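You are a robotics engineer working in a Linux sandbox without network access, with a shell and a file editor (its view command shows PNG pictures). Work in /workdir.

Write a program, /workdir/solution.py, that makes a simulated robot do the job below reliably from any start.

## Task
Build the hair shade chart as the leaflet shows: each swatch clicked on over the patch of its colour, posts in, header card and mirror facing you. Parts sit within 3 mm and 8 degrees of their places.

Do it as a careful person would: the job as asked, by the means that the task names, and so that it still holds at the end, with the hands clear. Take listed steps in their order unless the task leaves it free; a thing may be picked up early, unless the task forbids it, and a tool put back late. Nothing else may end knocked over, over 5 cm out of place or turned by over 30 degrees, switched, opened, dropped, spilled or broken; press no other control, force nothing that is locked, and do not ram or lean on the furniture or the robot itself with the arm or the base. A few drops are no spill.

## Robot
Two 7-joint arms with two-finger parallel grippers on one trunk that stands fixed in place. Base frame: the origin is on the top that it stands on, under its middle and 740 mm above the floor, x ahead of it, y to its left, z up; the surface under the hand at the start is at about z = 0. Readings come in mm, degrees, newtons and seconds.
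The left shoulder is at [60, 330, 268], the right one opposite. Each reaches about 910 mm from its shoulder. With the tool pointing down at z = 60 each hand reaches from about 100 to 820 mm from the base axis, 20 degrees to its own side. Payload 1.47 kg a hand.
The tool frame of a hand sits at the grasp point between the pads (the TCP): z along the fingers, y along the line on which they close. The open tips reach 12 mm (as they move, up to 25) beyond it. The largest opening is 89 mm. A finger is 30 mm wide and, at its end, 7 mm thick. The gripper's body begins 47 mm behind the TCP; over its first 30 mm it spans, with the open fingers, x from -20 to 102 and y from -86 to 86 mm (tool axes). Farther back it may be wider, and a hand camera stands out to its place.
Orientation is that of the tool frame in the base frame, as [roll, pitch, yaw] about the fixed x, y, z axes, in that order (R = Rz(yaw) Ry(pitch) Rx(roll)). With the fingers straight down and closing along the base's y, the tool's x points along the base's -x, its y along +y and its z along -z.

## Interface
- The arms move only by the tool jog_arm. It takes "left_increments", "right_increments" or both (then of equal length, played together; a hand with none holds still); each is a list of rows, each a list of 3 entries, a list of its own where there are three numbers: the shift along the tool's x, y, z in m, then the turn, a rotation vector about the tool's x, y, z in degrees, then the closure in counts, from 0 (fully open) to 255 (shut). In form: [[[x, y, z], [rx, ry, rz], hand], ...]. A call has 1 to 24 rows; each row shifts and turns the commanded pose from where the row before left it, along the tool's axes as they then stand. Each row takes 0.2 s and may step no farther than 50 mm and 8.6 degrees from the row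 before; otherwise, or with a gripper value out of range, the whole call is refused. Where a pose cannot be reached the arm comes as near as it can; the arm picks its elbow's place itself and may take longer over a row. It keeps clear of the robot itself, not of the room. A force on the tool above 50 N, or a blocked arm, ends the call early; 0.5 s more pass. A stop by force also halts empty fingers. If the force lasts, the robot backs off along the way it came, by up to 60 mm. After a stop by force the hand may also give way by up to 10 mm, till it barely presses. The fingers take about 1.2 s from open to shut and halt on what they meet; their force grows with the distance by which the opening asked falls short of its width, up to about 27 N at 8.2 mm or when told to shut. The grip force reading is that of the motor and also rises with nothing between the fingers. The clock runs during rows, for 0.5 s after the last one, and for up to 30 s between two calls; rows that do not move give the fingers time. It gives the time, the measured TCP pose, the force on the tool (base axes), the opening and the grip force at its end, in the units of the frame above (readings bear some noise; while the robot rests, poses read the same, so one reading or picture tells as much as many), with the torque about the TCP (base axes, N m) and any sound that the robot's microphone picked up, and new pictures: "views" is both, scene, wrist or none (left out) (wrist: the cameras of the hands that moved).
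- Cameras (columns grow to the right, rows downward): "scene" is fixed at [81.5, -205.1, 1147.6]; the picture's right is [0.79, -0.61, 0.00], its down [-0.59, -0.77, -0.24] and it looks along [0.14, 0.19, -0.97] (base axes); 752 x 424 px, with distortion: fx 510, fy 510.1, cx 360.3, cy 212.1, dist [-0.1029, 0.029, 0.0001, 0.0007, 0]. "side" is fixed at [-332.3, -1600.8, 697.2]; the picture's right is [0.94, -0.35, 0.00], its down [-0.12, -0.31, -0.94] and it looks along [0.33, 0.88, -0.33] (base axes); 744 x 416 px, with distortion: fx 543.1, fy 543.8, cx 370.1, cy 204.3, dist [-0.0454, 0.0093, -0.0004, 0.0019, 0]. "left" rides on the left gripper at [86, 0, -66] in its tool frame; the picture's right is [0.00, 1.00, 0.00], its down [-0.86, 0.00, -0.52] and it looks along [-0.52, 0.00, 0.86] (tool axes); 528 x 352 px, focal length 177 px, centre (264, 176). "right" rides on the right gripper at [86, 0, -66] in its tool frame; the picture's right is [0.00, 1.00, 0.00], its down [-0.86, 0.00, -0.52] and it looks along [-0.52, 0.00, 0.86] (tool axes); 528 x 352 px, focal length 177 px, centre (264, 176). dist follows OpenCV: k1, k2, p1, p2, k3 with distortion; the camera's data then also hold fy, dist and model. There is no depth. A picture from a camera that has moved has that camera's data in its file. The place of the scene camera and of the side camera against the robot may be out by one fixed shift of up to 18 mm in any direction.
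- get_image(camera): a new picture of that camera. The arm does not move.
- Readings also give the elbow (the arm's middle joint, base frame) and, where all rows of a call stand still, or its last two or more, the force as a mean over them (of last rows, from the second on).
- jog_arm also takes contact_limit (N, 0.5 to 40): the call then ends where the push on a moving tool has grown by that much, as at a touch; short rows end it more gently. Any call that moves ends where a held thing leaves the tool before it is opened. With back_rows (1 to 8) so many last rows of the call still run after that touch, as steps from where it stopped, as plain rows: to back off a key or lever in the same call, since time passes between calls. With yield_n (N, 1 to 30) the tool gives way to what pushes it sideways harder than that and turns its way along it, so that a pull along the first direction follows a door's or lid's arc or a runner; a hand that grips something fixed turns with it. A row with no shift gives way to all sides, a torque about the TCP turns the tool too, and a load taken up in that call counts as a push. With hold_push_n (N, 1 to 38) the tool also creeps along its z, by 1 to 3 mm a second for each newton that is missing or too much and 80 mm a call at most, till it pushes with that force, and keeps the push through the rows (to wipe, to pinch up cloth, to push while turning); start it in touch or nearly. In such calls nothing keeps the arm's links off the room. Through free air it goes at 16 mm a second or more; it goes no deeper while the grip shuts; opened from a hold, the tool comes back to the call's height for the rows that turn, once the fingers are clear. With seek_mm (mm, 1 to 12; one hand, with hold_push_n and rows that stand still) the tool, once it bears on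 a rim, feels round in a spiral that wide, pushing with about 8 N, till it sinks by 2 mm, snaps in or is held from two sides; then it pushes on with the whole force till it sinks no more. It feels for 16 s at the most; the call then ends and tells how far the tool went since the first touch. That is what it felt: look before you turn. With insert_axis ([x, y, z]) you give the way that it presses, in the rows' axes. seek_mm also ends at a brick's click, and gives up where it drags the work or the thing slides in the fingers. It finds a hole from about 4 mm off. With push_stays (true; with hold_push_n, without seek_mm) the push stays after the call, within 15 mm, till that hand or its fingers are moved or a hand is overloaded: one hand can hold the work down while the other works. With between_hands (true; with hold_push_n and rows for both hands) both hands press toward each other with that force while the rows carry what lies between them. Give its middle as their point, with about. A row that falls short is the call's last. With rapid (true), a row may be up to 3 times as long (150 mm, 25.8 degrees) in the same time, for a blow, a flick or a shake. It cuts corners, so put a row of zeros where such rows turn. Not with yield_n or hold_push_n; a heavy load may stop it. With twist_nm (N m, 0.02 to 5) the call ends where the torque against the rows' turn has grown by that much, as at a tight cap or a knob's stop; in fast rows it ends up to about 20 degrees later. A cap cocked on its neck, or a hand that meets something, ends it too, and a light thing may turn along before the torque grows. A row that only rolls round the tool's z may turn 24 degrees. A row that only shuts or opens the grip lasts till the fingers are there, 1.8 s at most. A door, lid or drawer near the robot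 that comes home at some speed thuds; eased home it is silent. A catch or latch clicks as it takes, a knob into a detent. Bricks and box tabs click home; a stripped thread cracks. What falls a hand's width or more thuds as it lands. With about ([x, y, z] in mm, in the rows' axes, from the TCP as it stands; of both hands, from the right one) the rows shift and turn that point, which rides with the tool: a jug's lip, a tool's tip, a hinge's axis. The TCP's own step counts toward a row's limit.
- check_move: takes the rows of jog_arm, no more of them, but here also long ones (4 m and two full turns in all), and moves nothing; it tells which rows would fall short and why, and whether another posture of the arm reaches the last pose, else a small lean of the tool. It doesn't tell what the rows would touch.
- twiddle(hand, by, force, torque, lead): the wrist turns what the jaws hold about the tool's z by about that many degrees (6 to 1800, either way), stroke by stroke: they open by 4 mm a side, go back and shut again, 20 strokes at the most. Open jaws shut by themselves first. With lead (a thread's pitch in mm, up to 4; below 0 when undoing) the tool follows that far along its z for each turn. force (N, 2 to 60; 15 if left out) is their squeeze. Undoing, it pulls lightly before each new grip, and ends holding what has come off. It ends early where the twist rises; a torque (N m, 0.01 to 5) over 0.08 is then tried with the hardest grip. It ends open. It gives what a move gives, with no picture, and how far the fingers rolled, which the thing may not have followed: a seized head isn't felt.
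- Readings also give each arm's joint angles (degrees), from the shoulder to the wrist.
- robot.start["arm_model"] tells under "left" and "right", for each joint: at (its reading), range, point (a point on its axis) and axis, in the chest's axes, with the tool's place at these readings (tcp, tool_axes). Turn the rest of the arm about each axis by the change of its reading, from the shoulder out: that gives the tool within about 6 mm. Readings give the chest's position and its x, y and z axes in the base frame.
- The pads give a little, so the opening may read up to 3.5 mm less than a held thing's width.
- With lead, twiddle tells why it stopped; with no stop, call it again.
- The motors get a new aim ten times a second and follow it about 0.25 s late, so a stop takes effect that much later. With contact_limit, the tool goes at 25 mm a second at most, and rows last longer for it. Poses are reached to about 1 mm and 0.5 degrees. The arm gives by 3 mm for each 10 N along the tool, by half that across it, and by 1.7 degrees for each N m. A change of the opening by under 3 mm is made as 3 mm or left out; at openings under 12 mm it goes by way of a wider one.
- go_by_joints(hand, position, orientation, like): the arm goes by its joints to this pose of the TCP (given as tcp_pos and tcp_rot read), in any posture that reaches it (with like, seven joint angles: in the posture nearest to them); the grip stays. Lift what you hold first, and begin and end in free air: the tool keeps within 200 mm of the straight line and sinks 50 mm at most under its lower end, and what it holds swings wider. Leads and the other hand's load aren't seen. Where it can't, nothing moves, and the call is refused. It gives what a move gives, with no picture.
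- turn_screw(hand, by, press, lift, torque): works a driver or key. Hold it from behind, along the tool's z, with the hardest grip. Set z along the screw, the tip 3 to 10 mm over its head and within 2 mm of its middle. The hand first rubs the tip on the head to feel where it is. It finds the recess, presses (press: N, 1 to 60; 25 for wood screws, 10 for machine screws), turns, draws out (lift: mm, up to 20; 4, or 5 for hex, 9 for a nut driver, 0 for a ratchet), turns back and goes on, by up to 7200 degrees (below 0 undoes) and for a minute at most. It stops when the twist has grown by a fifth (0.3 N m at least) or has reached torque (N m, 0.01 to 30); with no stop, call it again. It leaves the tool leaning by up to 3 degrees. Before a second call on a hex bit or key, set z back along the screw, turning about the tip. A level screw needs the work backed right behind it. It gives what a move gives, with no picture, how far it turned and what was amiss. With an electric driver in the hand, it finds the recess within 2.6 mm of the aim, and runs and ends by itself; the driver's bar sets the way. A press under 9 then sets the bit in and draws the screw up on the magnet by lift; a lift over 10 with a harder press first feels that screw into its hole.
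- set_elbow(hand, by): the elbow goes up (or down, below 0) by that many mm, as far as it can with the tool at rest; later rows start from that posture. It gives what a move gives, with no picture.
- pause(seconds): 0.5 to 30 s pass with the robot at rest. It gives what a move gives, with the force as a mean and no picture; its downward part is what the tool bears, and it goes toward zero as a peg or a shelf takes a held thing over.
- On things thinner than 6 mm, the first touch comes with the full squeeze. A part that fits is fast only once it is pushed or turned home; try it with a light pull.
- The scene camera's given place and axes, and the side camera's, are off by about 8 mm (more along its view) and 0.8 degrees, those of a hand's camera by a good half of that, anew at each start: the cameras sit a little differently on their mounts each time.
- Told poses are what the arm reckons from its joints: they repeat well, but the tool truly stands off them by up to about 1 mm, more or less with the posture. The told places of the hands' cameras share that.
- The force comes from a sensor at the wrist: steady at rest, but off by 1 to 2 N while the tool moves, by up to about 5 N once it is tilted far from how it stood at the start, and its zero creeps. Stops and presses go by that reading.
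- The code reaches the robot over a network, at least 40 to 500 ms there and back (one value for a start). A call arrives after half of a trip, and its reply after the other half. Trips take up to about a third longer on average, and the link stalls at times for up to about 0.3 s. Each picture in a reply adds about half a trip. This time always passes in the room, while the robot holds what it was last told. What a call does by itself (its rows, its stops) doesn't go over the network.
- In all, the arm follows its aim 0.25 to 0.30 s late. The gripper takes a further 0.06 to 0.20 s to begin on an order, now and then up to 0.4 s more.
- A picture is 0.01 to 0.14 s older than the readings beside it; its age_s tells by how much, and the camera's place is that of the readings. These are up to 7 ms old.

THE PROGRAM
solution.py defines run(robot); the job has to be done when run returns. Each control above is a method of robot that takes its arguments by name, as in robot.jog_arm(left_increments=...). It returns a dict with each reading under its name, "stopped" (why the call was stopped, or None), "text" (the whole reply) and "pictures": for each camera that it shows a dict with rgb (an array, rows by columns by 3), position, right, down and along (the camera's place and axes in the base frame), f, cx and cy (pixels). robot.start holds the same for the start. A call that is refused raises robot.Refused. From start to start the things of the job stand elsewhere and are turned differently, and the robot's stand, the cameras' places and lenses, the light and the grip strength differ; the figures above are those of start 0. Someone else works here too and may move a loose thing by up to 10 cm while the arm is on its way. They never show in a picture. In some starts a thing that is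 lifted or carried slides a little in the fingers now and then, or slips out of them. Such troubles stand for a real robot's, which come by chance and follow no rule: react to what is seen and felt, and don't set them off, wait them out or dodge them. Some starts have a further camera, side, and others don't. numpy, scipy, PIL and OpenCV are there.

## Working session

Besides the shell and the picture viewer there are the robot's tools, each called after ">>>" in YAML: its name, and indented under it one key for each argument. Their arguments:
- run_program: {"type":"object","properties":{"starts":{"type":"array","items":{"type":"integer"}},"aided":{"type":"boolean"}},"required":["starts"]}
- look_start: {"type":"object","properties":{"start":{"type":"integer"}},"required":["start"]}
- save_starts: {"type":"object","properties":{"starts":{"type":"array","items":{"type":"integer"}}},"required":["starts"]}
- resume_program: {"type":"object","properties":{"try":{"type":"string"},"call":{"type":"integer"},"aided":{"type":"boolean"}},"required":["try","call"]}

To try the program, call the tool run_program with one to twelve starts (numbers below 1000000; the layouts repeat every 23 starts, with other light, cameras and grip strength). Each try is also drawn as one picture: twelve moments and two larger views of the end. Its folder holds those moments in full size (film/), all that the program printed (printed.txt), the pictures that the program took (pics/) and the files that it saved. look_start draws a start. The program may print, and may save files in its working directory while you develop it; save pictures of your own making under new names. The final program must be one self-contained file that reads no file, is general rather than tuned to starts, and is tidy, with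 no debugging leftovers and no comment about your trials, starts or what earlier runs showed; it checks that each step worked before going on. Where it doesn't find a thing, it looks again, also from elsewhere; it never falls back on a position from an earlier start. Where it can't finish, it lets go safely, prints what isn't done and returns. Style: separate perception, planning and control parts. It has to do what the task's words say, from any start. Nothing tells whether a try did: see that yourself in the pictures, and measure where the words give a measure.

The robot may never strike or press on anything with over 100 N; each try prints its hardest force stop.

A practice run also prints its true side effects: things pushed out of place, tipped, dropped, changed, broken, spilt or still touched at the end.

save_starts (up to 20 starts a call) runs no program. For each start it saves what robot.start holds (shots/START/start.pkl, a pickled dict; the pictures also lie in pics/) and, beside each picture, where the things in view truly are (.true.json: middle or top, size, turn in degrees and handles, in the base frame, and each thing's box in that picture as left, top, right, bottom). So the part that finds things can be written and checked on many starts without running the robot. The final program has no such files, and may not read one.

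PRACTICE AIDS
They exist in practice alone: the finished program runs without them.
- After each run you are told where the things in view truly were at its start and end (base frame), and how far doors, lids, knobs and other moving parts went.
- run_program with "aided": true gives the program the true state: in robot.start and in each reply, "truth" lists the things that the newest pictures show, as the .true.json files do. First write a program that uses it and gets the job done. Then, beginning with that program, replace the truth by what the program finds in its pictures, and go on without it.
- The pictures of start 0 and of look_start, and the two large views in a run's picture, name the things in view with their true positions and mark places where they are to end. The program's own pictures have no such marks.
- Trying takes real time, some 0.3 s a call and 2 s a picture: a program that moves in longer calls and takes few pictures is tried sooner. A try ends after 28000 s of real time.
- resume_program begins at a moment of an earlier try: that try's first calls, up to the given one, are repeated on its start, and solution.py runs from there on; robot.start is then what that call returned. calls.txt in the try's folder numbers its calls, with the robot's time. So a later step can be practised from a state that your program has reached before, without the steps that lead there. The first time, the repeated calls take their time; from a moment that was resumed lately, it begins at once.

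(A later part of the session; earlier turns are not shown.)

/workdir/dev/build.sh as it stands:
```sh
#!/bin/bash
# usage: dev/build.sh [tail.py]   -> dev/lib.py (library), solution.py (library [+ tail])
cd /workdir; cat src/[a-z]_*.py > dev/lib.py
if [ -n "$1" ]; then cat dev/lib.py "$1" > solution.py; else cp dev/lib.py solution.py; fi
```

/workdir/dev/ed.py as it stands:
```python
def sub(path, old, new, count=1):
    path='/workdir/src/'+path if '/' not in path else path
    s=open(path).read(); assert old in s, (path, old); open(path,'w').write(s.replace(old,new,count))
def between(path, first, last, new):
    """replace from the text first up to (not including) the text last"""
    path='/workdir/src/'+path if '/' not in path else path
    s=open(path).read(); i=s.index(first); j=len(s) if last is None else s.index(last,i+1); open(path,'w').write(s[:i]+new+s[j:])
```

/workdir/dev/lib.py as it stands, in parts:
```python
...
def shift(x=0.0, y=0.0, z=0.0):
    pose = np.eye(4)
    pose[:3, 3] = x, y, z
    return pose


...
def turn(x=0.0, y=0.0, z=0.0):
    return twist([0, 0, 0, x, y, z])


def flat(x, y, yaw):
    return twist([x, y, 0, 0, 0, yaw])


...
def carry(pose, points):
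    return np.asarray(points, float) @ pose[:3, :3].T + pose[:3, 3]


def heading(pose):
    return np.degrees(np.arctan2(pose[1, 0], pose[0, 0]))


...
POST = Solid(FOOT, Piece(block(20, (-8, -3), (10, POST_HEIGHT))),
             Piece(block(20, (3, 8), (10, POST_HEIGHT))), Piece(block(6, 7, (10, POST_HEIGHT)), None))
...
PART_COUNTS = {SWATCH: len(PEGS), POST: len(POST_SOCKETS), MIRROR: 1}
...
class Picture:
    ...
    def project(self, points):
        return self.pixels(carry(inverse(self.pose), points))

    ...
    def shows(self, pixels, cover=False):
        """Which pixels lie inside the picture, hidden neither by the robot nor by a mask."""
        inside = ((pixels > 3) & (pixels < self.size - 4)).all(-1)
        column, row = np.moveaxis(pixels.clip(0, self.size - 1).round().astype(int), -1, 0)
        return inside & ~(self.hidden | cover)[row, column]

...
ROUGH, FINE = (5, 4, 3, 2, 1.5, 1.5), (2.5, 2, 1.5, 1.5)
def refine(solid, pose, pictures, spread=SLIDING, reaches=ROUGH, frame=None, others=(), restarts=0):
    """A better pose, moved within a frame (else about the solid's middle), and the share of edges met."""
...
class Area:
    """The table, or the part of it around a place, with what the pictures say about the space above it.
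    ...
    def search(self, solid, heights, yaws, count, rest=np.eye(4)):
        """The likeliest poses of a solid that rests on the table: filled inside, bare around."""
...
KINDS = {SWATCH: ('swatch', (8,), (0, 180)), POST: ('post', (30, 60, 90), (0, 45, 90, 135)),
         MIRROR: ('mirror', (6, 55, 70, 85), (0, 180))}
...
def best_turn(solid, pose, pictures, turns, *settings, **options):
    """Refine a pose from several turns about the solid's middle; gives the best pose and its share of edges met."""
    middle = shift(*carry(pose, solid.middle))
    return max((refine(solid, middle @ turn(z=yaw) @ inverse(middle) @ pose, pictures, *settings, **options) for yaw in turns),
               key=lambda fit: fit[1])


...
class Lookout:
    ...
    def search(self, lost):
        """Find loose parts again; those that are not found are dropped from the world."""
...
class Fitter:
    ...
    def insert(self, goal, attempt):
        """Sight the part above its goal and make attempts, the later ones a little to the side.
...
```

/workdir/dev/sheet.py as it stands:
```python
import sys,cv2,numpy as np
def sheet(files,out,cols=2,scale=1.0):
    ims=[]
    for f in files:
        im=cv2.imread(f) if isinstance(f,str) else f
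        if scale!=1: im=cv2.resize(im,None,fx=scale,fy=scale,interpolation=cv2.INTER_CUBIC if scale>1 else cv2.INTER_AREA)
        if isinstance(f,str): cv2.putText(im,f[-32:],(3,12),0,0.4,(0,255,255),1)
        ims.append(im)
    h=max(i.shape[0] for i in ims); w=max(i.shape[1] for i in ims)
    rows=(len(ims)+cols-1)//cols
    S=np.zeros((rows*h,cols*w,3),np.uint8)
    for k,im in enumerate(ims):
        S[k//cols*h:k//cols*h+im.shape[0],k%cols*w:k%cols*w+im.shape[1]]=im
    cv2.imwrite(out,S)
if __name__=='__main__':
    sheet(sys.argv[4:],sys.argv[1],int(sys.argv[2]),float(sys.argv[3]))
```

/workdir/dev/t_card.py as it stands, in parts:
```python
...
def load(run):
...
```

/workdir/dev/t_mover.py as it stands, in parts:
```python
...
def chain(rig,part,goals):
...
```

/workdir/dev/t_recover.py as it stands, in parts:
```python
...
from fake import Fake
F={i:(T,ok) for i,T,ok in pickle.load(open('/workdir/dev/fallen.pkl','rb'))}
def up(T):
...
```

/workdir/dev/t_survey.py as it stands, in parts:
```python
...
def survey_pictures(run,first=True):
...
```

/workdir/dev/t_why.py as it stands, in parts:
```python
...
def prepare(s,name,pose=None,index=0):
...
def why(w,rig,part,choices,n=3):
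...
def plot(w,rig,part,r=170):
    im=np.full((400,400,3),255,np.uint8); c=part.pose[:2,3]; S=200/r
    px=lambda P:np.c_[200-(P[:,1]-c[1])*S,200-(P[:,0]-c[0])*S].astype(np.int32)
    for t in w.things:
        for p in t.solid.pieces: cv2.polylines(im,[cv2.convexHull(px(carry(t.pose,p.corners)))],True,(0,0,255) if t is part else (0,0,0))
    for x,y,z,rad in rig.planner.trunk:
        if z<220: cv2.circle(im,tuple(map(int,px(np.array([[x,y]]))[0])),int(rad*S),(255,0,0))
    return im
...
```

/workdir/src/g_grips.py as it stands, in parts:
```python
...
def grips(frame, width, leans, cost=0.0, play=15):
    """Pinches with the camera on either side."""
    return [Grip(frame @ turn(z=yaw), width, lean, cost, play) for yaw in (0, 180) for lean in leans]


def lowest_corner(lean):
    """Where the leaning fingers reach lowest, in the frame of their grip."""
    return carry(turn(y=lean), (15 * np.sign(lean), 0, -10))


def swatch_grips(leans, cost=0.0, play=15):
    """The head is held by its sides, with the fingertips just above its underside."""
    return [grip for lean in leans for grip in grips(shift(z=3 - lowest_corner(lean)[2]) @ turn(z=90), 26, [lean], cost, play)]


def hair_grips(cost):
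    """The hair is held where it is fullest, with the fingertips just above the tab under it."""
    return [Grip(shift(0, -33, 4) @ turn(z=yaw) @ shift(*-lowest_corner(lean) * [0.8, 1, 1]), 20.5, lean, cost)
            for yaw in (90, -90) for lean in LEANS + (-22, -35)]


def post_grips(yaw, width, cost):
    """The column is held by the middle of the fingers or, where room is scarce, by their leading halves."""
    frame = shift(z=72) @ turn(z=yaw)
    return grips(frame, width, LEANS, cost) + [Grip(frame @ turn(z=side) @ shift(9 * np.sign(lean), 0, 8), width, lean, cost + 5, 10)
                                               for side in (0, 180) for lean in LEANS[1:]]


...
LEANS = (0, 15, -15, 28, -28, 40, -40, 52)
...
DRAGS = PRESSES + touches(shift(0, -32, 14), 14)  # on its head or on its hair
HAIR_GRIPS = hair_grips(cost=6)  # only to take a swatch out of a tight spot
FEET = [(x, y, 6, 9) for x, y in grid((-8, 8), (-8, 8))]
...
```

```bash
cd /workdir && cat dev/t_why.py dev/t_mover.py dev/t_plan.py dev/t_survey.py dev/ed.py; cat dev/story.sh
```

```text
from t_plan import *
def prepare(s,name,pose=None,index=0):
    f,w,rig=setup(s); b=w.board.pose
    by=lambda n:[t for t in w.things if t.name==n]
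    jobs=[(by(n)[0],[b@shift(*p,BOARD_TOP)]) for n,p in zip(names,PEGS) if by(n)]
    jobs+=[(t,[b@shift(*p,SOCKET_FLOOR)@turn(z=a) for a in (0,180)]) for t,p in zip(by('post'),POST_SOCKETS)]
    jobs+=[(by('card')[0],[b@CARD_SEAT]),(by('mirror')[0],[b@shift(*MIRROR_SOCKET,SOCKET_FLOOR)])]
    for part,goals in jobs:
        if part is by(name)[index]: break
        part.pose=goals[0]
    if pose is not None: part.pose=pose
    return w,rig,part,goals
def why(w,rig,part,choices,n=3):
    pl=rig.planner; res=[]
    for arm in pl.arms:
        for g in choices:
            top,bottom=g.hover(part.pose),g.hover(part.pose,0)
            tools=np.array([shift(*share*(top-bottom)[:3,3])@bottom for share in (1,.7,.45,.2,0)])
            for e in ELBOWS:
                q,good=arm.solve(tools,arm.seeds(tools,e))
                if good.all():
                    c=pl.clearance(arm,q,g.opening,None,(part,),alone=True); res.append((c.min(),arm,g,e,q,c))
    res.sort(key=lambda r:-r[0])
    for c,arm,g,e,q,cc in res[:n]:
        k=cc.argmin(); C,R,L=arm.body(q[k:k+1],g.opening); C=C[0]
        per={t.name:(t.solid.gap(carry(inverse(t.pose),C))-R)[L>=3].min() for t in w.things if t is not part}
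        per['trunk']=(cdist(C,pl.trunk[:,:3])-pl.trunk[:,3]-R[:,None])[L>=3].min(); o=pl.other(arm).spheres_now(0,1); per['other']=(cdist(C,o[:,:3])-o[:,3]-R[:,None])[L>=3].min()
        per['own']=(cdist(C[L>=5],C[L<=2])-R[L<=2]-R[L>=5,None]).min(); per['wall']=(-(C[:,:2]@w.walls[:,:2].T+w.walls[:,2]).max(1)-R)[L>=3].min()
        print('   ',arm.side,'tool z',g.tool[:3,2].round(2),'elbow',e,cc.round(1),{k:round(float(v),1) for k,v in per.items() if v<14},'slack',arm.slack(q).min().round(), 'room',pl.room(arm,q[::2],pl.parkings(pl.other(arm))).min(1).max().round())
def plot(w,rig,part,r=170):
    im=np.full((400,400,3),255,np.uint8); c=part.pose[:2,3]; S=200/r
    px=lambda P:np.c_[200-(P[:,1]-c[1])*S,200-(P[:,0]-c[0])*S].astype(np.int32)
    for t in w.things:
        for p in t.solid.pieces: cv2.polylines(im,[cv2.convexHull(px(carry(t.pose,p.corners)))],True,(0,0,255) if t is part else (0,0,0))
    for x,y,z,rad in rig.planner.trunk:
        if z<220: cv2.circle(im,tuple(map(int,px(np.array([[x,y]]))[0])),int(rad*S),(255,0,0))
    return im
if __name__=='__main__':
    ims=[]
    for s,n,pose,i in ((17,'purple',None,0),(5,'pink',flat(41,-251,-153),0),(21,'pink',flat(129,-268,50),0),(7,'post',flat(225,-375,107),0),(6,'silver',None,0),(12,'silver',None,0)):
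        w,rig,part,goals=prepare(s,n,pose,i); print(s,n); ims.append(plot(w,rig,part))
        for ch in ((GRIPS[SWATCH],HAIR_GRIPS,PRESSES) if part.solid is SWATCH else (GRIPS[part.solid],)): why(w,rig,part,ch,1)
    sheet(ims,'/tmp/s.png',3)
from t_plan import *
from multiprocessing import Pool
def chain(rig,part,goals):
    out=[]
    for leg in range(4):
        tr=Errand(rig.planner,part).plan(goals)
        if tr is None: return out+['NONE']
        done=any(tr.goal is g for g in goals)
        out.append(('drag' if not tr.grip.width else 'tail' if tr.grip in HAIR_GRIPS else 'ok' if done else 'stop')+f'{tr.cost:.0f}')
        part.pose=tr.goal
        if done: return out
    return out+['LOOP']
def one(a):
    s,N,seed=a; cv2.setNumThreads(1)
    f,w,rig=setup(s); b=w.board.pose; rng=np.random.default_rng(s+100*seed); res=[]
    by=lambda n:[t for t in w.things if t.name==n]
    jobs=[(by(n)[0],[b@shift(*p,BOARD_TOP)]) for n,p in zip(names,PEGS) if by(n)]
    jobs+=[(t,[b@shift(*p,SOCKET_FLOOR)@turn(z=a) for a in (0,180)]) for t,p in zip(by('post'),POST_SOCKETS)]
    jobs+=[(by('card')[0],[b@CARD_SEAT]),(by('mirror')[0],[b@shift(*MIRROR_SOCKET,SOCKET_FLOOR)])]
    for part,goals in jobs:
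        home=part.pose
        for k in range(N+1 if part.solid is not CARD else 1):
            while k:
                mid=shift(*carry(home,part.solid.middle))
                pose=shift(*unit(rng.normal(size=2))*rng.uniform(50,100))@mid@turn(z=rng.uniform(-30,30))@inverse(mid)@home
                pts=carry(pose,part.solid.samples[::3,:3])
                if Errand.room_around(type('E',(),dict(planner=rig.planner,world=w,part=part)),pts).min()>8: break
            part.pose=pose if k else home; start=part.pose
            res.append((s,part.name,k,start,chain(rig,part,goals)))
        part.pose=goals[0]
    return res
if __name__=='__main__':
    N,seed=int(sys.argv[1]),int(sys.argv[2]); R=[]
    with Pool(2) as pool:
        for res in pool.imap(one,[(s,N,seed) for s in range(23)]):
            R+=res
            for s,n,k,start,c in res:
                if c[-1] in('NONE','LOOP') or (not k and len(c)>1): print(s,n,k,start[:2,3].round(),round(heading(start)),c,flush=True)
    pickle.dump(R,open('/tmp/mover.pkl','wb'))
    from collections import Counter
    print(Counter(' '.join(re.sub(r'\d','',x) for x in r[4]) for r in R if r[2]))
from tlib import *
import lib
from fake import Fake
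names='black brown gold silver purple red orange pink'.split()
def setup(s):
    f=Fake(s,lib); w=World(); rig=Rig(f,w)
    P=[rig.picture(f.start['pictures']['scene'])]+[rig.picture(f.start['pictures'][h.side],h) for h in rig.hands.values()]
    for p in P: w.widen(p)
    T=truth(s); D=dict(T)
    for n,pose in T:
        solid={'post':POST,'mirror':MIRROR,'card':CARD,'leaflet':LEAFLET,'carton':Solid(Piece(block(150,120,(0,90))))}.get(n,SWATCH)
        w.things.append(Thing(n,solid,pose))
    w.things.append(Thing('rack',RACK,D['card']@shift(z=-4)))
    a=Area(w,P,w.things,8)
    yaw=-135 if s in (2,5) else -90
    sc,b=a.search(BOARD,[10],[yaw],1)[0]
    w.board=Thing('board',BOARD,b); w.things.append(w.board); w.floor=0
    return f,w,rig
if __name__=='__main__':
  for s in map(int,sys.argv[1:]) if sys.argv[1:] else range(23):
    f,w,rig=setup(s); b=w.board.pose; t=time.time()
    by=lambda n:[t for t in w.things if t.name==n]
    jobs=[(by(n)[0],[b@shift(*p,BOARD_TOP)]) for n,p in zip(names,PEGS) if by(n)]
    jobs+=[(t,[b@shift(*p,SOCKET_FLOOR)@turn(z=a) for a in (0,180)]) for t,p in zip(by('post'),POST_SOCKETS)]
    jobs+=[(by('card')[0],[b@shift(0,100,30)]),(by('mirror')[0],[b@shift(*MIRROR_SOCKET,SOCKET_FLOOR)])]
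    out=[]
    for part,goals in jobs:
        for leg in range(3):
            tr=Errand(rig.planner,part).plan(goals)
            if tr is None: out.append(f'{part.name}:NONE{part.pose[:2,3].round()}/{heading(part.pose):.0f}'); break
            done=any(tr.goal is g for g in goals)
            if tr.cost>14 or not done or leg: out.append(f'{part.name}{"" if done else ">"+str(tr.goal[:2,3].round())}:{"" if tr.grip.width else "DRAG"}{tr.arm.side[0]}{tr.cost:.0f}(g{tr.grip.cost:.0f} p{tr.pick.cost:.0f} q{tr.place.cost:.0f})')
            part.pose=tr.goal
            if done: break
        part.pose=goals[0]
    print(s,len(jobs),' '.join(out),f'{time.time()-t:.1f}s')
from tlib import *
import os
def survey_pictures(run,first=True):
    log=open(f'/workdir/runs/{run}/log.txt').read()
    head=log.split('\nparts')[0] if first else log.split('\nclutter')[0]; n=int(re.findall(r'picture (\d+)',head)[-1])+1
    raw=pickle.load(open(f'/workdir/runs/{run}/pictures.pkl','rb'))
    errs={a[1]:a[4] for a in raw if a[1]}
    w=World(); P=[]
    for a in raw[:n]:
        p=Picture(*a[:4],errs[a[1]] if a[1] else a[4]); w.widen(p)
        if a[1]: P.append(p)
    b=re.findall(r'calib .*?\] \[(.*?)\] h(\S+)',log)[-1]; w.board=Thing('board',BOARD,flat(*np.array(b[0].split()[:2],float),float(b[1])))
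    T=truth(int(run.split('start')[1])); D=dict(T)
    w.things=[w.board,Thing('leaflet',LEAFLET,D['leaflet']),Thing('rack',RACK,D['card']@shift(z=-4)),Thing('card',CARD,D['card'])]
    return w,P,T
if __name__=='__main__':
    w,P,T=survey_pictures('029_start20'); print(len(P)); sil=dict(T)['silver']
    area=Area(w,P,w.things,3)
    for score,pose in area.search(SWATCH,(8,),range(0,360,15),14):
        p2,met=best_turn(SWATCH,pose,P,(0,180),(6,6,0,0,0,15),ROUGH[2:],others=w.things)
        print(round(score,2),round(met,2),pose[:2,3].round(),round(heading(pose)),p2[:2,3].round(),round(heading(p2)))
    print('true',sil[:2,3],heading(sil),refine(SWATCH,sil,P)[1])
    ims=[]
    for p in sorted(P,key=lambda p:np.linalg.norm(p.eye-sil[:3,3])):
        uv=p.project(sil[None,:3,3])
        if p.shows(uv)[0] and len(ims)<12:
            c=tuple(map(float,uv[0])); ims+=[cv2.resize(cv2.getRectSubPix(im,(70,70),c),None,fx=3,fy=3,interpolation=cv2.INTER_CUBIC) for im in (p.rgb[:,:,::-1].astype(np.uint8),np.dstack([(p.foreign*255).astype(np.uint8)]*3))]
    sheet(ims,'/tmp/s.png',6)
def sub(path, old, new, count=1):
    path='/workdir/src/'+path if '/' not in path else path
    s=open(path).read(); assert old in s, (path, old); open(path,'w').write(s.replace(old,new,count))
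def between(path, first, last, new):
    """replace from the text first up to (not including) the text last"""
    path='/workdir/src/'+path if '/' not in path else path
    s=open(path).read(); i=s.index(first); j=len(s) if last is None else s.index(last,i+1); open(path,'w').write(s[:i]+new+s[j:])
#!/bin/bash
# the unusual events of a run
for d in "$@"; do echo "== $d"; grep -n "PLAN\|STRAY\|DEV\|TROUBLE\|SEARCH\|REFUSED\|stopped\|CARD\|SITS.*False\|INSPECT.*False\|limit at\|Error" $d/log.txt | grep -v "SEARCH \[\]\|slipped out" | sed 's/swatch for patch/sw/; s/ F \[.*\] w / w /; s/cost \([0-9.]*\) = [^>]*->/c\1 ->/' | cut -c1-${W:-150} | awk '/PLAN/ && !/DRAG|NONE|TAIL/ && / 0\. *\] h[-0-9.]* t0.0 (left|right).* (18\.|6\.) *\] h/ {next} {print}'; done
```

```bash
cd /workdir && ls runs | tail -30; grep -h "TAIL" runs/02[89]*/log.txt | cut -c1-200 | head -50
```

```text
025_start102
025_start103
025_start104
025_start105
025_start106
025_start107
025_start108
025_start109
025_start110
025_start111
026_start108
027_start108
028_start104
028_start106
028_start108
028_start11
028_start17
028_start20
029_start11
029_start112
029_start113
029_start114
029_start115
029_start116
029_start117
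029_start118
029_start119
029_start17
029_start20
029_start9
PLAN swatch for patch 2 [ 80.6 435.    0. ] h170.5 t0.0 left grip 26 lean 28 28 TAIL cost 17.6 = g11.4 p5.8 q0.1 -> [277.7 386.5   0. ] h170.5 t0.0
PLAN swatch for patch 5 [ 144.7 -310.8    0. ] h102.8 t0.0 left grip 26 lean 22 21 TAIL cost 11.0 = g9.4 p0.0 q0.0 -> [ 265.9 -251.5    0.1] h102.8 t0.0
PLAN swatch for patch 5 [ 49.2 -66.6   0. ] h-3.8 t0.0 left grip 26 lean 0 0 TAIL cost 7.0 = g6.0 p0.0 q0.0 -> [ 51.3 -87.6   0.1] h-3.8 t0.0
PLAN swatch for patch 5 [ 51.8 -66.3   0. ] h-3.7 t0.0 left grip 26 lean 0 0 TAIL cost 7.0 = g6.0 p0.0 q0.0 -> [ 51.3 -87.6   0.1] h-3.7 t0.0
PLAN swatch for patch 5 [ 52.7 -66.2   0. ] h-3.3 t0.0 left grip 26 lean 14 14 TAIL cost 8.6 = g7.6 p0.0 q0.0 -> [ 51.1 -87.6   0.1] h-3.3 t0.0
PLAN swatch for patch 2 [ 80.7 435.1   0. ] h170.5 t0.0 left grip 20.5 lean 28 28 TAIL cost 19.9 = g11.4 p7.0 q1.1 -> [277.6 386.5   0.1] h170.5 t0.0
PLAN swatch for patch 5 [ 47.6 -66.7   0. ] h-3.9 t0.0 left grip 20.5 lean 14 14 TAIL cost 8.6 = g7.6 p0.0 q0.0 -> [ 44.6 -86.    0.1] h-3.9 t0.0
PLAN swatch for patch 5 [ 47.4 -66.1   0. ] h-3.5 t0.0 left grip 20.5 lean 0 0 TAIL cost 9.9 = g6.0 p2.9 q0.0 -> [ 44.5 -86.    0.1] h-3.5 t0.0
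PLAN swatch for patch 8 [  72.6 -241.8    0. ] h170.7 t0.0 left grip 20.5 lean 21 21 TAIL cost 14.8 = g9.4 p4.0 q0.0 -> [  18.8 -106.5    0.1] h80.7 t0.0
PLAN swatch for patch 8 [  72.4 -242.3    0. ] h170.3 t0.0 left grip 20.5 lean 14 15 TAIL cost 15.5 = g7.6 p6.5 q0.0 -> [  18.8 -106.3    0. ] h80.3 t0.0
PLAN swatch for patch 8 [  72.  -242.3    0. ] h170.3 t0.0 left grip 20.5 lean 21 22 TAIL cost 20.6 = g9.4 p3.6 q0.2 -> [  18.8 -106.3    0. ] h80.3 t0.0
PLAN swatch for patch 8 [  71.7 -242.1    0. ] h170.1 t0.0 left grip 20.5 lean 15 14 TAIL cost 21.5 = g7.6 p6.5 q0.0 -> [  18.8 -106.3    0.1] h80.1 t0.0
PLAN swatch for patch 8 [ 198.6 -278.3    0. ] h-156.3 t0.0 left grip 20.5 lean 39 39 TAIL cost 21.3 = g17.1 p0.0 q2.6 -> [ 224.3 -158.6    0.1] h-156.3 t0.0
PLAN swatch for patch 8 [ 200.5 -279.5    0. ] h-157.0 t0.0 left grip 20.5 lean 27 27 TAIL cost 13.0 = g11.4 p0.0 q0.0 -> [ 205.3 -158.9    0. ] h158.0 t0.0
PLAN swatch for patch 8 [ 200.6 -279.6    0. ] h-156.5 t0.0 left grip 20.5 lean 28 28 TAIL cost 13.8 = g11.4 p0.8 q0.0 -> [ 205.5 -158.9    0.1] h158.5 t0.0
PLAN swatch for patch 8 [ 200.1 -279.9    0. ] h-156.9 t0.0 left grip 20.5 lean 27 27 TAIL cost 19.3 = g11.4 p0.3 q0.0 -> [ 205.3 -158.9    0.1] h158.1 t0.0
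PLAN swatch for patch 8 [ 200.7 -279.8    0. ] h-156.5 t0.0 left grip 20.5 lean 28 28 TAIL cost 20.2 = g11.4 p1.2 q0.0 -> [ 205.5 -158.9    0. ] h158.5 t0.0
PLAN swatch for patch 8 [ 200.3 -280.     0. ] h-156.7 t0.0 left grip 20.5 lean 21 21 TAIL cost 22.4 = g9.4 p11.5 q0.0 -> [ 205.4 -158.9    0.1] h158.3 t0.0
PLAN swatch for patch 5 [ 144.9 -310.7    0. ] h102.9 t0.0 left grip 20.5 lean 22 21 TAIL cost 11.0 = g9.4 p0.0 q0.0 -> [ 267.  -251.3    0.1] h102.9 t0.0
PLAN swatch for patch 5 [ 143.8 -311.9    0. ] h103.5 t0.0 left grip 20.5 lean 28 28 TAIL cost 15.2 = g11.4 p2.1 q0.0 -> [ 267.1 -251.6    0.1] h103.5 t0.0
PLAN swatch for patch 5 [ 49.1 -67.2   0. ] h-3.5 t0.0 left grip 20.5 lean 14 14 TAIL cost 14.4 = g7.6 p0.0 q5.8 -> [ -56.2 -101.5    0.1] h-48.5 t0.0
PLAN swatch for patch 5 [ 48.5 -66.2   0. ] h-3.4 t0.0 left grip 20.5 lean 21 21 TAIL cost 16.2 = g9.4 p0.0 q5.8 -> [ -56.2 -101.5    0.1] h-48.4 t0.0
PLAN swatch for patch 5 [ 48.6 -66.    0. ] h-3.4 t0.0 left grip 20.5 lean 14 14 TAIL cost 20.4 = g7.6 p0.0 q5.8 -> [ -56.2 -101.5    0.1] h-48.4 t0.0
PLAN swatch for patch 5 [ 48.5 -66.2   0. ] h-3.3 t0.0 left grip 20.5 lean 21 21 TAIL cost 22.2 = g9.4 p0.0 q5.8 -> [ -56.2 -101.5    0.1] h-48.3 t0.0
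PLAN swatch for patch 5 [ 49.2 -66.4   0. ] h-3.8 t0.0 left grip 20.5 lean 0 0 TAIL cost 8.9 = g6.0 p1.9 q0.0 -> [ 47.1 -93.3   0.1] h-3.8 t0.0
PLAN swatch for patch 8 [  74.5 -241.8    0. ] h171.1 t0.0 left grip 20.5 lean 21 21 TAIL cost 20.8 = g9.4 p4.2 q5.8 -> [ -54.7 -103.3    0.1] h-53.9 t0.0
PLAN swatch for patch 8 [  73.4 -241.8    0. ] h170.4 t0.0 left grip 20.5 lean 14 14 TAIL cost 15.5 = g7.6 p6.5 q0.0 -> [  21.3 -113.7    0.1] h80.4 t0.0
PLAN swatch for patch 8 [  73.4 -241.7    0. ] h170.2 t0.0 left grip 20.5 lean 22 21 TAIL cost 20.1 = g9.4 p3.3 q0.0 -> [ 31.4 -97.7   0.1] h35.2 t0.0
PLAN swatch for patch 8 [  73.3 -241.5    0. ] h170.4 t0.0 left grip 20.5 lean 15 14 TAIL cost 21.6 = g7.6 p6.6 q0.0 -> [  21.3 -113.7    0.1] h80.4 t0.0
PLAN swatch for patch 6 [216.1 299.3   0. ] h-141.9 t0.0 right grip 20.5 lean 27 28 TAIL cost 13.1 = g11.4 p0.0 q0.0 -> [310.3 375.7   0. ] h-141.9 t0.0
PLAN swatch for patch 6 [217.5 298.6   0. ] h-141.6 t0.0 right grip 20.5 lean 40 39 TAIL cost 18.7 = g17.1 p0.0 q0.0 -> [310.4 375.8   0.1] h-141.6 t0.0
PLAN swatch for patch 6 [218.3 297.1   0. ] h-141.9 t0.0 right grip 20.5 lean 27 27 TAIL cost 19.1 = g11.4 p0.0 q0.0 -> [310.3 375.7   0. ] h-141.9 t0.0
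PLAN swatch for patch 6 [219.3 296.1   0. ] h-142.1 t0.0 right grip 20.5 lean 14 14 TAIL cost 11.6 = g7.6 p2.4 q0.0 -> [292.2 370.6   0.1] h172.9 t0.0
PLAN swatch for patch 6 [219.9 296.6   0. ] h-140.3 t0.0 right grip 20.5 lean 21 21 TAIL cost 13.9 = g9.4 p0.0 q2.9 -> [292.9 370.6   0.1] h174.7 t0.0
PLAN swatch for patch 6 [220.2 296.7   0. ] h-140.7 t0.0 right grip 20.5 lean 14 14 TAIL cost 16.4 = g7.6 p0.0 q7.2 -> [292.8 370.6   0.1] h174.3 t0.0
PLAN swatch for patch 6 [221.7 296.4   0. ] h-140.2 t0.0 right grip 20.5 lean 21 21 TAIL cost 17.0 = g9.4 p0.0 q0.0 -> [276.4 379.3   0.1] h129.8 t0.0
PLAN swatch for patch 6 [222.2 296.3   0. ] h-140.4 t0.0 right grip 20.5 lean 14 14 TAIL cost 18.7 = g7.6 p3.5 q0.0 -> [292.9 370.6   0.1] h174.6 t0.0
PLAN swatch for patch 6 [222.9 296.5   0. ] h-139.3 t0.0 right grip 20.5 lean 0 0 TAIL cost 7.6 = g6.0 p0.0 q0.0 -> [101.2  76.4   0.1] h-139.3 t0.0
PLAN swatch for patch 6 [223.4 296.4   0. ] h-137.5 t0.0 right grip 20.5 lean 15 14 TAIL cost 15.2 = g7.6 p0.0 q0.0 -> [109.7  93.9   0.1] h-92.5 t0.0
PLAN swatch for patch 6 [224.1 296.4   0. ] h-137.0 t0.0 right grip 20.5 lean 0 0 TAIL cost 17.1 = g6.0 p0.0 q3.5 -> [109.7  94.1   0. ] h-92.0 t0.0
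PLAN swatch for patch 6 [225.4 296.9   0. ] h-135.7 t0.0 right grip 20.5 lean 0 0 TAIL cost 19.6 = g6.0 p0.0 q0.0 -> [102.7 112.1   0.1] h-45.7 t0.0
```

```bash
cd /workdir && cat > /tmp/e.py <<'EOF'
import sys; sys.path.insert(0,'/workdir/dev')
from ed import *
between('g_grips.py','def swatch_grips','def post_grips','''def swatch_grips(leans, cost=0.0, play=15, along=0):
    """The head is held by its sides, with the fingertips just above its underside."""
    return [grip for lean in leans
            for grip in grips(shift(0, along, 3 - lowest_corner(lean)[2]) @ turn(z=90), 26, [lean], cost, play)]


''')
sub('g_grips.py',"HAIR_GRIPS = hair_grips(cost=6)  # only to take a swatch out of a tight spot",
"NIPS = swatch_grips(LEANS + (22, -22, 35, -35), cost=6, along=-16)  # only to take a swatch out of a tight spot")
sub('g_grips.py','HAIR_GRIPS','NIPS')
EOF
python /tmp/e.py && sed -i 's/HAIR_GRIPS/NIPS/g' dev/*.py && dev/build.sh dev/tail_log.py && cat > dev/t_tight.py <<'EOF'
from t_why import *
from t_mover import chain
for s,n,pose in ((17,'purple',None),(11,'brown',None),(12,'brown',flat(124.8,395.4,159)),(20,'purple',None),(20,'pink',None),(9,'red',None),(17,'pink',None)):
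    w,rig,part,goals=prepare(s,n,pose); t=time.time()
    p=part.pose
    print(s,n,p[:2,3].round(),round(heading(p)),chain(rig,part,goals),round(time.time()-t,1)); part.pose=p
    why(w,rig,part,NIPS,1)
EOF
python dev/t_tight.py
```

```text
17 purple [ 143. -313.] 104 ['tail21', 'ok3'] 6.4
    left tool z [ 0.    0.79 -0.62] elbow -70 [19.  12.3  5.7  6.8  5.8] {'trunk': 11.7} slack 36.0 room 112.0
11 brown [ 82. 434.] 171 ['drag18', 'ok19'] 58.6
    left tool z [ 0.    0.57 -0.82] elbow -35 [47.  37.6 33.6 18.1 -4. ] {'red': -1.0} slack 15.0 room 420.0
12 brown [125. 395.] 159 ['tail24', 'ok3'] 11.2
    left tool z [ 0.    0.57 -0.82] elbow 35 [22.1 13.3  8.   8.5  9.1] {} slack 11.0 room 375.0
20 purple [ 49. -67.] -4 ['tail9', 'ok13'] 6.8
    left tool z [ 0.    0.26 -0.97] elbow 0 [40.2 25.7 26.1 16.1 13. ] {} slack 55.0 room 84.0
20 pink [  73. -242.] 171 ['tail15', 'ok7'] 8.5
    left tool z [ 0.    0.37 -0.93] elbow 70 [25.8 19.2 15.5 15.6 17. ] {} slack 14.0 room 64.0
9 red [217. 300.] -142 ['drag3', 'ok3'] 7.9
    right tool z [-0.   -0.64 -0.77] elbow 35 [48.5 39.6 35.4 10.3  0.2] {'purple': 10.4, 'board': 0.2} slack 70.0 room 136.0
17 pink [ 314. -358.] -35 ['ok3'] 1.2
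    right tool z [-0.   -0.26 -0.97] elbow 35 [72.8 63.2 57.1 46.4 25.6] {} slack 15.0 room 413.0
```

```bash
cd /workdir && cat > /tmp/t.py <<'EOF'
import sys; sys.path.insert(0,'/workdir/dev')
from t_why import *
w,rig,part,goals=prepare(11,'brown',None)
cv2.imwrite('/tmp/s.png',plot(w,rig,part))
for along in (-16,-19,-22,-26):
  for play in (15,8):
    print(along,play); why(w,rig,part,swatch_grips(LEANS+(22,-22,35,-35),6,play,along),1)
EOF
python /tmp/t.py; grep -n -A12 "TAIL" runs/028_start11/log.txt | cut -c1-170 | head -30; grep -n -B2 -A8 "def hair_grips\|^TAIL\|def tail" dev/src_bak3/g_grips.py
```

```text
-16 15
    left tool z [ 0.    0.57 -0.82] elbow -35 [47.  37.6 33.6 18.1 -4. ] {'red': -1.0} slack 15.0 room 420.0
-16 8
    left tool z [ 0.    0.57 -0.82] elbow -35 [46.  36.7 32.8 18.1 -4. ] {'red': -1.0} slack 15.0 room 420.0
-19 15
    left tool z [ 0.    0.57 -0.82] elbow -35 [49.9 40.5 36.6 18.  -4.1] {'red': -1.1} slack 15.0 room 421.0
-19 8
    left tool z [ 0.    0.57 -0.82] elbow -35 [48.9 39.5 35.7 18.  -4.1] {'red': -1.1} slack 15.0 room 421.0
-22 15
    left tool z [ 0.    0.47 -0.88] elbow -35 [52.4 42.8 39.4 33.  10.6] {'red': 13.6} slack 10.0 room 413.0
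-22 8
    left tool z [ 0.    0.47 -0.88] elbow -35 [51.5 41.9 38.7 33.  10.6] {'red': 13.6} slack 10.0 room 413.0
-26 15
    left tool z [ 0.    0.47 -0.88] elbow -35 [56.3 46.6 43.4 33.  10.6] {'red': 13.6} slack 11.0 room 414.0
-26 8
    left tool z [ 0.    0.47 -0.88] elbow -35 [55.4 45.7 42.6 33.  10.6] {'red': 13.6} slack 11.0 room 414.0
88:PLAN swatch for patch 2 [ 80.6 435.    0. ] h170.5 t0.0 left grip 26 lean 28 28 TAIL cost 17.6 = g11.4 p5.8 q0.1 -> [277.7 386.5   0. ] h170.5 t0.0
89-  #69 141s jo l [379.9 290.  147.5] F [-0.3 -0.3  0.1] T [0.03, -0.04, -0.03] w 37.6    
90-  #70 144s go l [ 88.4 480.8 144.9] F [1.1 0.2 0.6] T [0.0, 0.15, -0.06] w 37.6    
91-  #71 picture 23 left [105.7 581.3 160.5]
92-     fit [-0.5  1.   0.   0.   0.   0. ] 0.94
93-  #72 145s jo l [ 88.3 480.  144.7] F [0.4 0.1 0.4] T [-0.01, 0.04, -0.01] w 37.6    
94-  #73 150s jo l [ 88.9 480.3  31.1] F [0.6 0.4 0.9] T [-0.01, 0.06, -0.01] w 37.6 {'contact_limit': 5.0}   
95-  #74 151s jo l [ 89.1 481.   32.7] F [ 0.5 -0.3  5.5] T [0.06, 0.06, -0.01] w 14.0    
96-TROUBLE the fingers did not close on the swatch for patch 2
97-TROUBLE the swatch for patch 2 slipped out
98-TROUBLE the swatch for patch 2 slipped out
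99-  #75 153s jo l [ 89.3 480.8  32.3] F [ 0.5 -0.1  0.5] T [0.02, 0.07, -0.03] w 34.0    
100-  #76 155s jo l [ 89.1 479.7 143.5] F [0.7 0.  0.7] T [0.03, 0.1, -0.03] w 34.0    
```

View /tmp/s.png

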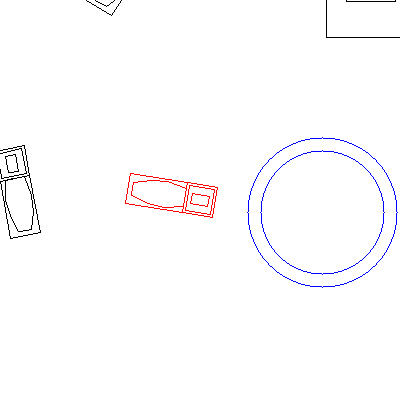

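```bash
cd /workdir && dev/story.sh runs/028_start11 runs/029_start11 | head -40; ls runs | grep "start11$\|start103\|start34"; for d in $(ls -d runs/*start11 runs/*start103); do echo $d; grep "PLAN swatch for patch 2" $d/log.txt | cut -c1-160; done
```

```text
== runs/028_start11
28:TROUBLE there is no clear way for the left arm
37:CARD [464.5 510.5   4. ] h-89.7 t0.5
88:PLAN sw 2 [ 80.6 435.    0. ] h170.5 t0.0 left grip 26 lean 28 28 TAIL c17.6 -> [277.7 386.5   0. ] h170.5 t0.0
96:TROUBLE the fingers did not close on the sw 2
101:SEARCH ['sw 2']
112:STRAY sw 2 [ 82.2 432.6   0. ] h170.5 t0.0 [0.0, 0.0, 1.0] 0.95 
113:PLAN sw 2 [ 82.2 432.6   0. ] h170.5 t0.0 left grip 0 lean 40 40 DRAG c18.1 -> [138.8 489.2   0. ] h170.5 t0.0
124:SEARCH ['sw 2']
135:STRAY sw 2 [106.3 454.2   0. ] h171.6 t0.0 [0.0, 0.0, 1.0] 0.83 
136:PLAN sw 2 [106.3 454.2   0. ] h171.6 t0.0 left grip 26 lean 28 28  c16.1 -> [278.1 386.4   0. ] h171.6 t0.0
426:PLAN header card [464.5 510.5   4. ] h-89.7 t0.5 left grip 5 lean 0 0  c1.1 -> [437.2 190.4  41.5] h-90.0 t0.0
== runs/029_start11
28:TROUBLE there is no clear way for the left arm
39:CARD [468.  510.4   3.9] h-89.8 t3.1
89:PLAN sw 2 [ 80.7 435.1   0. ] h170.5 t0.0 left grip 20.5 lean 28 28 TAIL c19.9 -> [277.6 386.5   0.1] h170.5 t0.0
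97:TROUBLE the fingers did not close on the sw 2
102:SEARCH ['sw 2']
113:STRAY sw 2 [ 80.9 434.7   0. ] h170.0 t0.0 [0.0, 0.0, 1.0] 0.91 
114:PLAN sw 2 [ 80.9 434.7   0. ] h170.0 t0.0 left grip 0 lean 40 40 DRAG c18.1 -> [137.5 491.2   0. ] h170.0 t0.0
125:SEARCH ['sw 2']
136:STRAY sw 2 [108.4 460.6   0. ] h170.7 t0.0 [0.0, 0.0, 1.0] 0.86 
137:PLAN sw 2 [108.4 460.6   0. ] h170.7 t0.0 left grip 26 lean 28 28  c15.4 -> [277.7 386.5   0.1] h170.7 t0.0
150:PLAN sw 2 [277.7 386.5   0.1] h170.7 t0.0 right grip 26 lean 14 14  c3.4 -> [375.3 236.5  18. ] h-90.0 t0.0
322:  #231 474s go r [281.2 108.9  97.4] w 0.0  [ 0. -3. -1.  4.  0. -2. 35.] stopped (right hand): the held thing left the tool; the commanded pose 
323:TROUBLE the right arm was stopped on its way
328:SEARCH ['sw 8']
340:STRAY sw 8 [260.2  68.2  18.3] h-128.7 t0.4 [-0.0, 0.0, 1.0] 0.89 
350:STRAY sw 8 [260.2  68.1  18.3] h-128.9 t0.4 [0.0, 0.01, 1.0] 0.9 
351:PLAN sw 8 [260.2  68.1  18.3] h-128.9 t0.4 right grip 26 lean 0 0  c6.1 -> [300.8 -84.7   0.1] h-128.9 t0.0
364:SEARCH ['sw 8']
377:STRAY sw 8 [300.3 -83.3   0. ] h-129.1 t0.0 [0.0, 0.0, 1.0] 0.91 
470:PLAN header card [468.  510.4   3.9] h-89.8 t3.1 left grip 5 lean 3 0  c1.1 -> [437.3 190.5  41.5] h-90.0 t0.0
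011_start11
022_start11
025_start103
028_start11
029_start11
runs/011_start11
runs/022_start11
PLAN swatch for patch 2 [ 80.5 435.4   0. ] h170.3 t0.0 left grip 116 DRAG cost 16.7 = g9.4 p6.8 q0.2 -> [137.1 492.    0. ] h170.3 t0.0
PLAN swatch for patch 2 [ 94.3 449.    0. ] h169.1 t0.0 left grip 116 DRAG cost 15.2 = g9.4 p5.3 q0.1 -> [168.2 479.6   0. ] h169.1 t0.0
PLAN swatch for patch 2 [116.7 458.5   0. ] h169.0 t0.0 left grip 8  cost 15.1 = g5.4 p6.5 q2.8 -> [277.  386.6   0. ] h169.0 t0.0
PLAN swatch for patch 2 [277.  386.6   0. ] h169.0 t0.0 right grip 2  cost 3.4 = g1.6 p0.0 q0.0 -> [375.2 236.5  18. ] h-90.0 t0.0
runs/025_start103
PLAN swatch for patch 2 [ 82.8 434.    0. ] h170.6 t0.0 left grip 0 lean 28 28 DRAG cost 16.9 = g9.4 p6.9 q0.3 -> [139.4 490.6   0. ] h170.6 t0.0
PLAN swatch for patch 2 [106.7 457.7   0. ] h167.8 t0.0 left grip 26 lean 28 28  cost 16.4 = g5.4 p6.9 q3.8 -> [257.4 393.7   0.1] h167.8 t0.0
PLAN swatch for patch 2 [257.4 393.7   0.1] h167.8 t0.0 right grip 26 lean 14 14  cost 3.4 = g1.6 p0.0 q0.0 -> [375.6 236.2  18. ] h-90.0 t0.0
runs/028_start11
PLAN swatch for patch 2 [ 80.6 435.    0. ] h170.5 t0.0 left grip 26 lean 28 28 TAIL cost 17.6 = g11.4 p5.8 q0.1 -> [277.7 386.5   0. ] h170.5 t0.0
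PLAN swatch for patch 2 [ 82.2 432.6   0. ] h170.5 t0.0 left grip 0 lean 40 40 DRAG cost 18.1 = g11.1 p6.8 q0.0 -> [138.8 489.2   0. ] h170.5 t0.0
PLAN swatch for patch 2 [106.3 454.2   0. ] h171.6 t0.0 left grip 26 lean 28 28  cost 16.1 = g5.4 p7.3 q3.1 -> [278.1 386.4   0. ] h171.6 t0.0
PLAN swatch for patch 2 [278.1 386.4   0. ] h171.6 t0.0 right grip 26 lean 15 14  cost 3.4 = g1.6 p0.0 q0.0 -> [375.2 236.3  18. ] h-90.0 t0.0
runs/029_start11
PLAN swatch for patch 2 [ 80.7 435.1   0. ] h170.5 t0.0 left grip 20.5 lean 28 28 TAIL cost 19.9 = g11.4 p7.0 q1.1 -> [277.6 386.5   0.1] h170.5 t0.0
PLAN swatch for patch 2 [ 80.9 434.7   0. ] h170.0 t0.0 left grip 0 lean 40 40 DRAG cost 18.1 = g11.1 p6.7 q0.0 -> [137.5 491.2   0. ] h170.0 t0.0
PLAN swatch for patch 2 [108.4 460.6   0. ] h170.7 t0.0 left grip 26 lean 28 28  cost 15.4 = g5.4 p6.6 q3.0 -> [277.7 386.5   0.1] h170.7 t0.0
PLAN swatch for patch 2 [277.7 386.5   0.1] h170.7 t0.0 right grip 26 lean 14 14  cost 3.4 = g1.6 p0.0 q0.0 -> [375.3 236.5  18. ] h-90.0 t0.0grep: runs/011_start11/log.txt: No such file or directory
```

```bash
cd /workdir && cat > dev/t_cands.py <<'EOF'
from t_survey import *
from multiprocessing import Pool
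import glob
def one(run):
    cv2.setNumThreads(1)
    try: w,P,T=survey_pictures(run)
    except Exception as e: return []
    area=Area(w,P,w.things,3); out=[]
    for solid,count in PART_COUNTS.items():
        name,heights,turns=KINDS[solid]
        for score,pose in area.search(solid,heights,range(0,45 if solid is POST else 360,15),count+3):
            pose,met=best_turn(solid,pose,P,turns,(6,6,0,0,0,15),ROUGH[2:],others=w.things)
            kind=lambda n:n if n in('post','mirror','card','leaflet','carton') else 'swatch'
            true=[n for n,p in T if kind(n)==name and np.linalg.norm(p[:2,3]-pose[:2,3])<5]
            on=[n for n,p in T if np.linalg.norm(p[:2,3]-pose[:2,3])<60]
            near=sorted([p for p in P if p.shows(p.project(carry(pose,solid.corners))).all()],key=lambda p:np.linalg.norm(p.eye-pose[:3,3]))[:3]
            met2=refine(solid,pose,near,reaches=FINE,others=w.things)[1] if near else 0
            out.append((run,name,float(score),float(met),float(met2),true,on))
    return out
if __name__=='__main__':
    runs=sorted(os.path.basename(os.path.dirname(f)) for f in glob.glob('/workdir/runs/02[2-9]*/pictures.pkl'))
    R=[]
    with Pool(2) as pool:
        for r in pool.imap(one,runs): R+=r
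    pickle.dump(R,open('/tmp/cands.pkl','wb')); print(len(runs),len(R))
EOF
sed -i 's/T=truth(int(run.split(.start.)\[1\]))/T=truth(int(run.split("start")[1])%23)/' dev/t_survey.py; grep -n "def truth" -A12 dev/tlib.py; time timeout 570 python dev/t_cands.py
```

```text
5:def truth(s):
6-    th={}
7-    for f in glob.glob(f'/workdir/shots/{s%23}/pics/*.true.json'):
8-        for t in json.load(open(f))['things']: th[t['name']+str(t['centre'])]=t
9-    if s%23==12: th['x']=dict(name='silver hair swatch',centre=[32,434,9],yaw=-20)
10-    out=[]
11-    for t in th.values():
12-        n=t['name']; T=flat(*t['centre'][:2],t['yaw'])
13-        if 'swatch' in n: out.append((n.split()[0],T@shift(y=24.5)))
14-        elif 'post' in n: out.append(('post',T))
15-        elif 'mirror' in n: out.append(('mirror',T@shift(y=-5.5)))
16-        elif 'card' in n: out.append(('card',T@shift(z=4)))
17-        elif 'leaflet' in n: out.append(('leaflet',T@shift(y=-96)))
56 1120
real	4m19.239s
user	7m40.753s
sys	0m2.294s
```

```bash
cd /workdir && python - <<'EOF'
import pickle,numpy as np
R=pickle.load(open('/tmp/cands.pkl','rb'))
for kind in ('swatch','post','mirror'):
    T=[r for r in R if r[1]==kind and r[5]]; F=[r for r in R if r[1]==kind and not r[5]]
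    print(kind,len(T),len(F))
    for r in sorted(T,key=lambda r:r[2]+2*r[3])[:6]: print('  T',r[0],np.round(r[2:5],2),round(r[2]+2*r[3],2),r[5])
    for r in sorted([f for f in F if not f[6]],key=lambda r:-r[2]-2*r[3])[:4]: print('  F free',r[0],np.round(r[2:5],2),round(r[2]+2*r[3],2),r[6])
    for r in sorted([f for f in F if f[6]],key=lambda r:-r[2]-2*r[3])[:6]: print('  F on',r[0],np.round(r[2:5],2),round(r[2]+2*r[3],2),r[6])
EOF
```

```text
swatch 447 169
  T 028_start20 [0.9  0.59 0.6 ] 2.09 ['brown']
  T 025_start104 [0.86 0.62 0.  ] 2.11 ['silver']
  T 028_start104 [0.92 0.61 0.57] 2.14 ['red']
  T 022_start20 [0.92 0.61 0.65] 2.14 ['red']
  T 025_start104 [0.92 0.61 0.63] 2.15 ['red']
  T 028_start20 [0.93 0.62 0.71] 2.16 ['silver']
  F free 025_start105 [0.79 0.86 0.  ] 2.51 []
  F on 024_start9 [0.71 0.67 0.77] 2.05 ['red']
  F on 025_start105 [0.73 0.66 0.71] 2.04 ['pink']
  F on 025_start107 [0.76 0.63 0.58] 2.02 ['orange', 'leaflet']
  F on 029_start116 [0.73 0.63 0.55] 2.0 ['silver']
  F on 029_start116 [0.76 0.62 0.68] 2.0 ['red']
  F on 022_start12 [0.72 0.63 0.66] 1.97 ['gold']
post 112 168
  T 025_start105 [0.76 0.79 0.72] 2.33 ['post']
  T 022_start16 [0.91 0.72 0.76] 2.35 ['post']
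  T 024_start3 [0.87 0.75 0.78] 2.37 ['post']
  T 029_start20 [0.91 0.73 0.75] 2.38 ['post']
  T 025_start106 [0.93 0.72 0.73] 2.38 ['post']
  T 025_start104 [0.91 0.74 0.95] 2.39 ['post']
  F free 022_start14 [0.63 0.38 0.41] 1.39 []
  F free 029_start9 [0.53 0.38 0.39] 1.29 []
  F free 024_start9 [0.54 0.35 0.39] 1.25 []
  F free 023_start18 [0.54 0.34 0.37] 1.23 []
  F on 024_start7 [0.77 0.51 0.57] 1.78 ['gold']
  F on 023_start7 [0.76 0.49 0.57] 1.74 ['gold']
  F on 025_start105 [0.74 0.5  0.52] 1.73 ['mirror']
  F on 023_start7 [0.7  0.51 0.57] 1.72 ['gold']
  F on 024_start7 [0.67 0.47 0.57] 1.6 ['gold']
  F on 025_start109 [0.58 0.51 0.6 ] 1.6 ['gold']
mirror 56 168
  T 029_start114 [0.62 0.72 0.75] 2.06 ['mirror']
  T 025_start104 [0.67 0.77 0.87] 2.21 ['mirror']
  T 025_start106 [0.78 0.72 0.75] 2.23 ['mirror']
  T 028_start106 [0.75 0.74 0.73] 2.23 ['mirror']
  T 028_start104 [0.67 0.79 0.88] 2.26 ['mirror']
  T 028_start20 [0.73 0.78 0.7 ] 2.29 ['mirror']
  F free 023_start9 [0.52 0.39 0.38] 1.31 []
  F free 022_start14 [0.55 0.37 0.37] 1.3 []
  F free 024_start9 [0.52 0.39 0.42] 1.3 []
  F free 025_start111 [0.52 0.35 0.33] 1.22 []
  F on 025_start110 [0.64 0.76 0.67] 2.16 ['post']
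  F on 025_start105 [0.63 0.76 0.74] 2.15 ['post']
  F on 028_start108 [0.6  0.76 0.84] 2.13 ['post']
  F on 025_start103 [0.6  0.75 0.72] 2.11 ['post']
  F on 025_start107 [0.65 0.72 0.68] 2.09 ['post']
  F on 023_start9 [0.61 0.72 0.7 ] 2.05 ['post']
```

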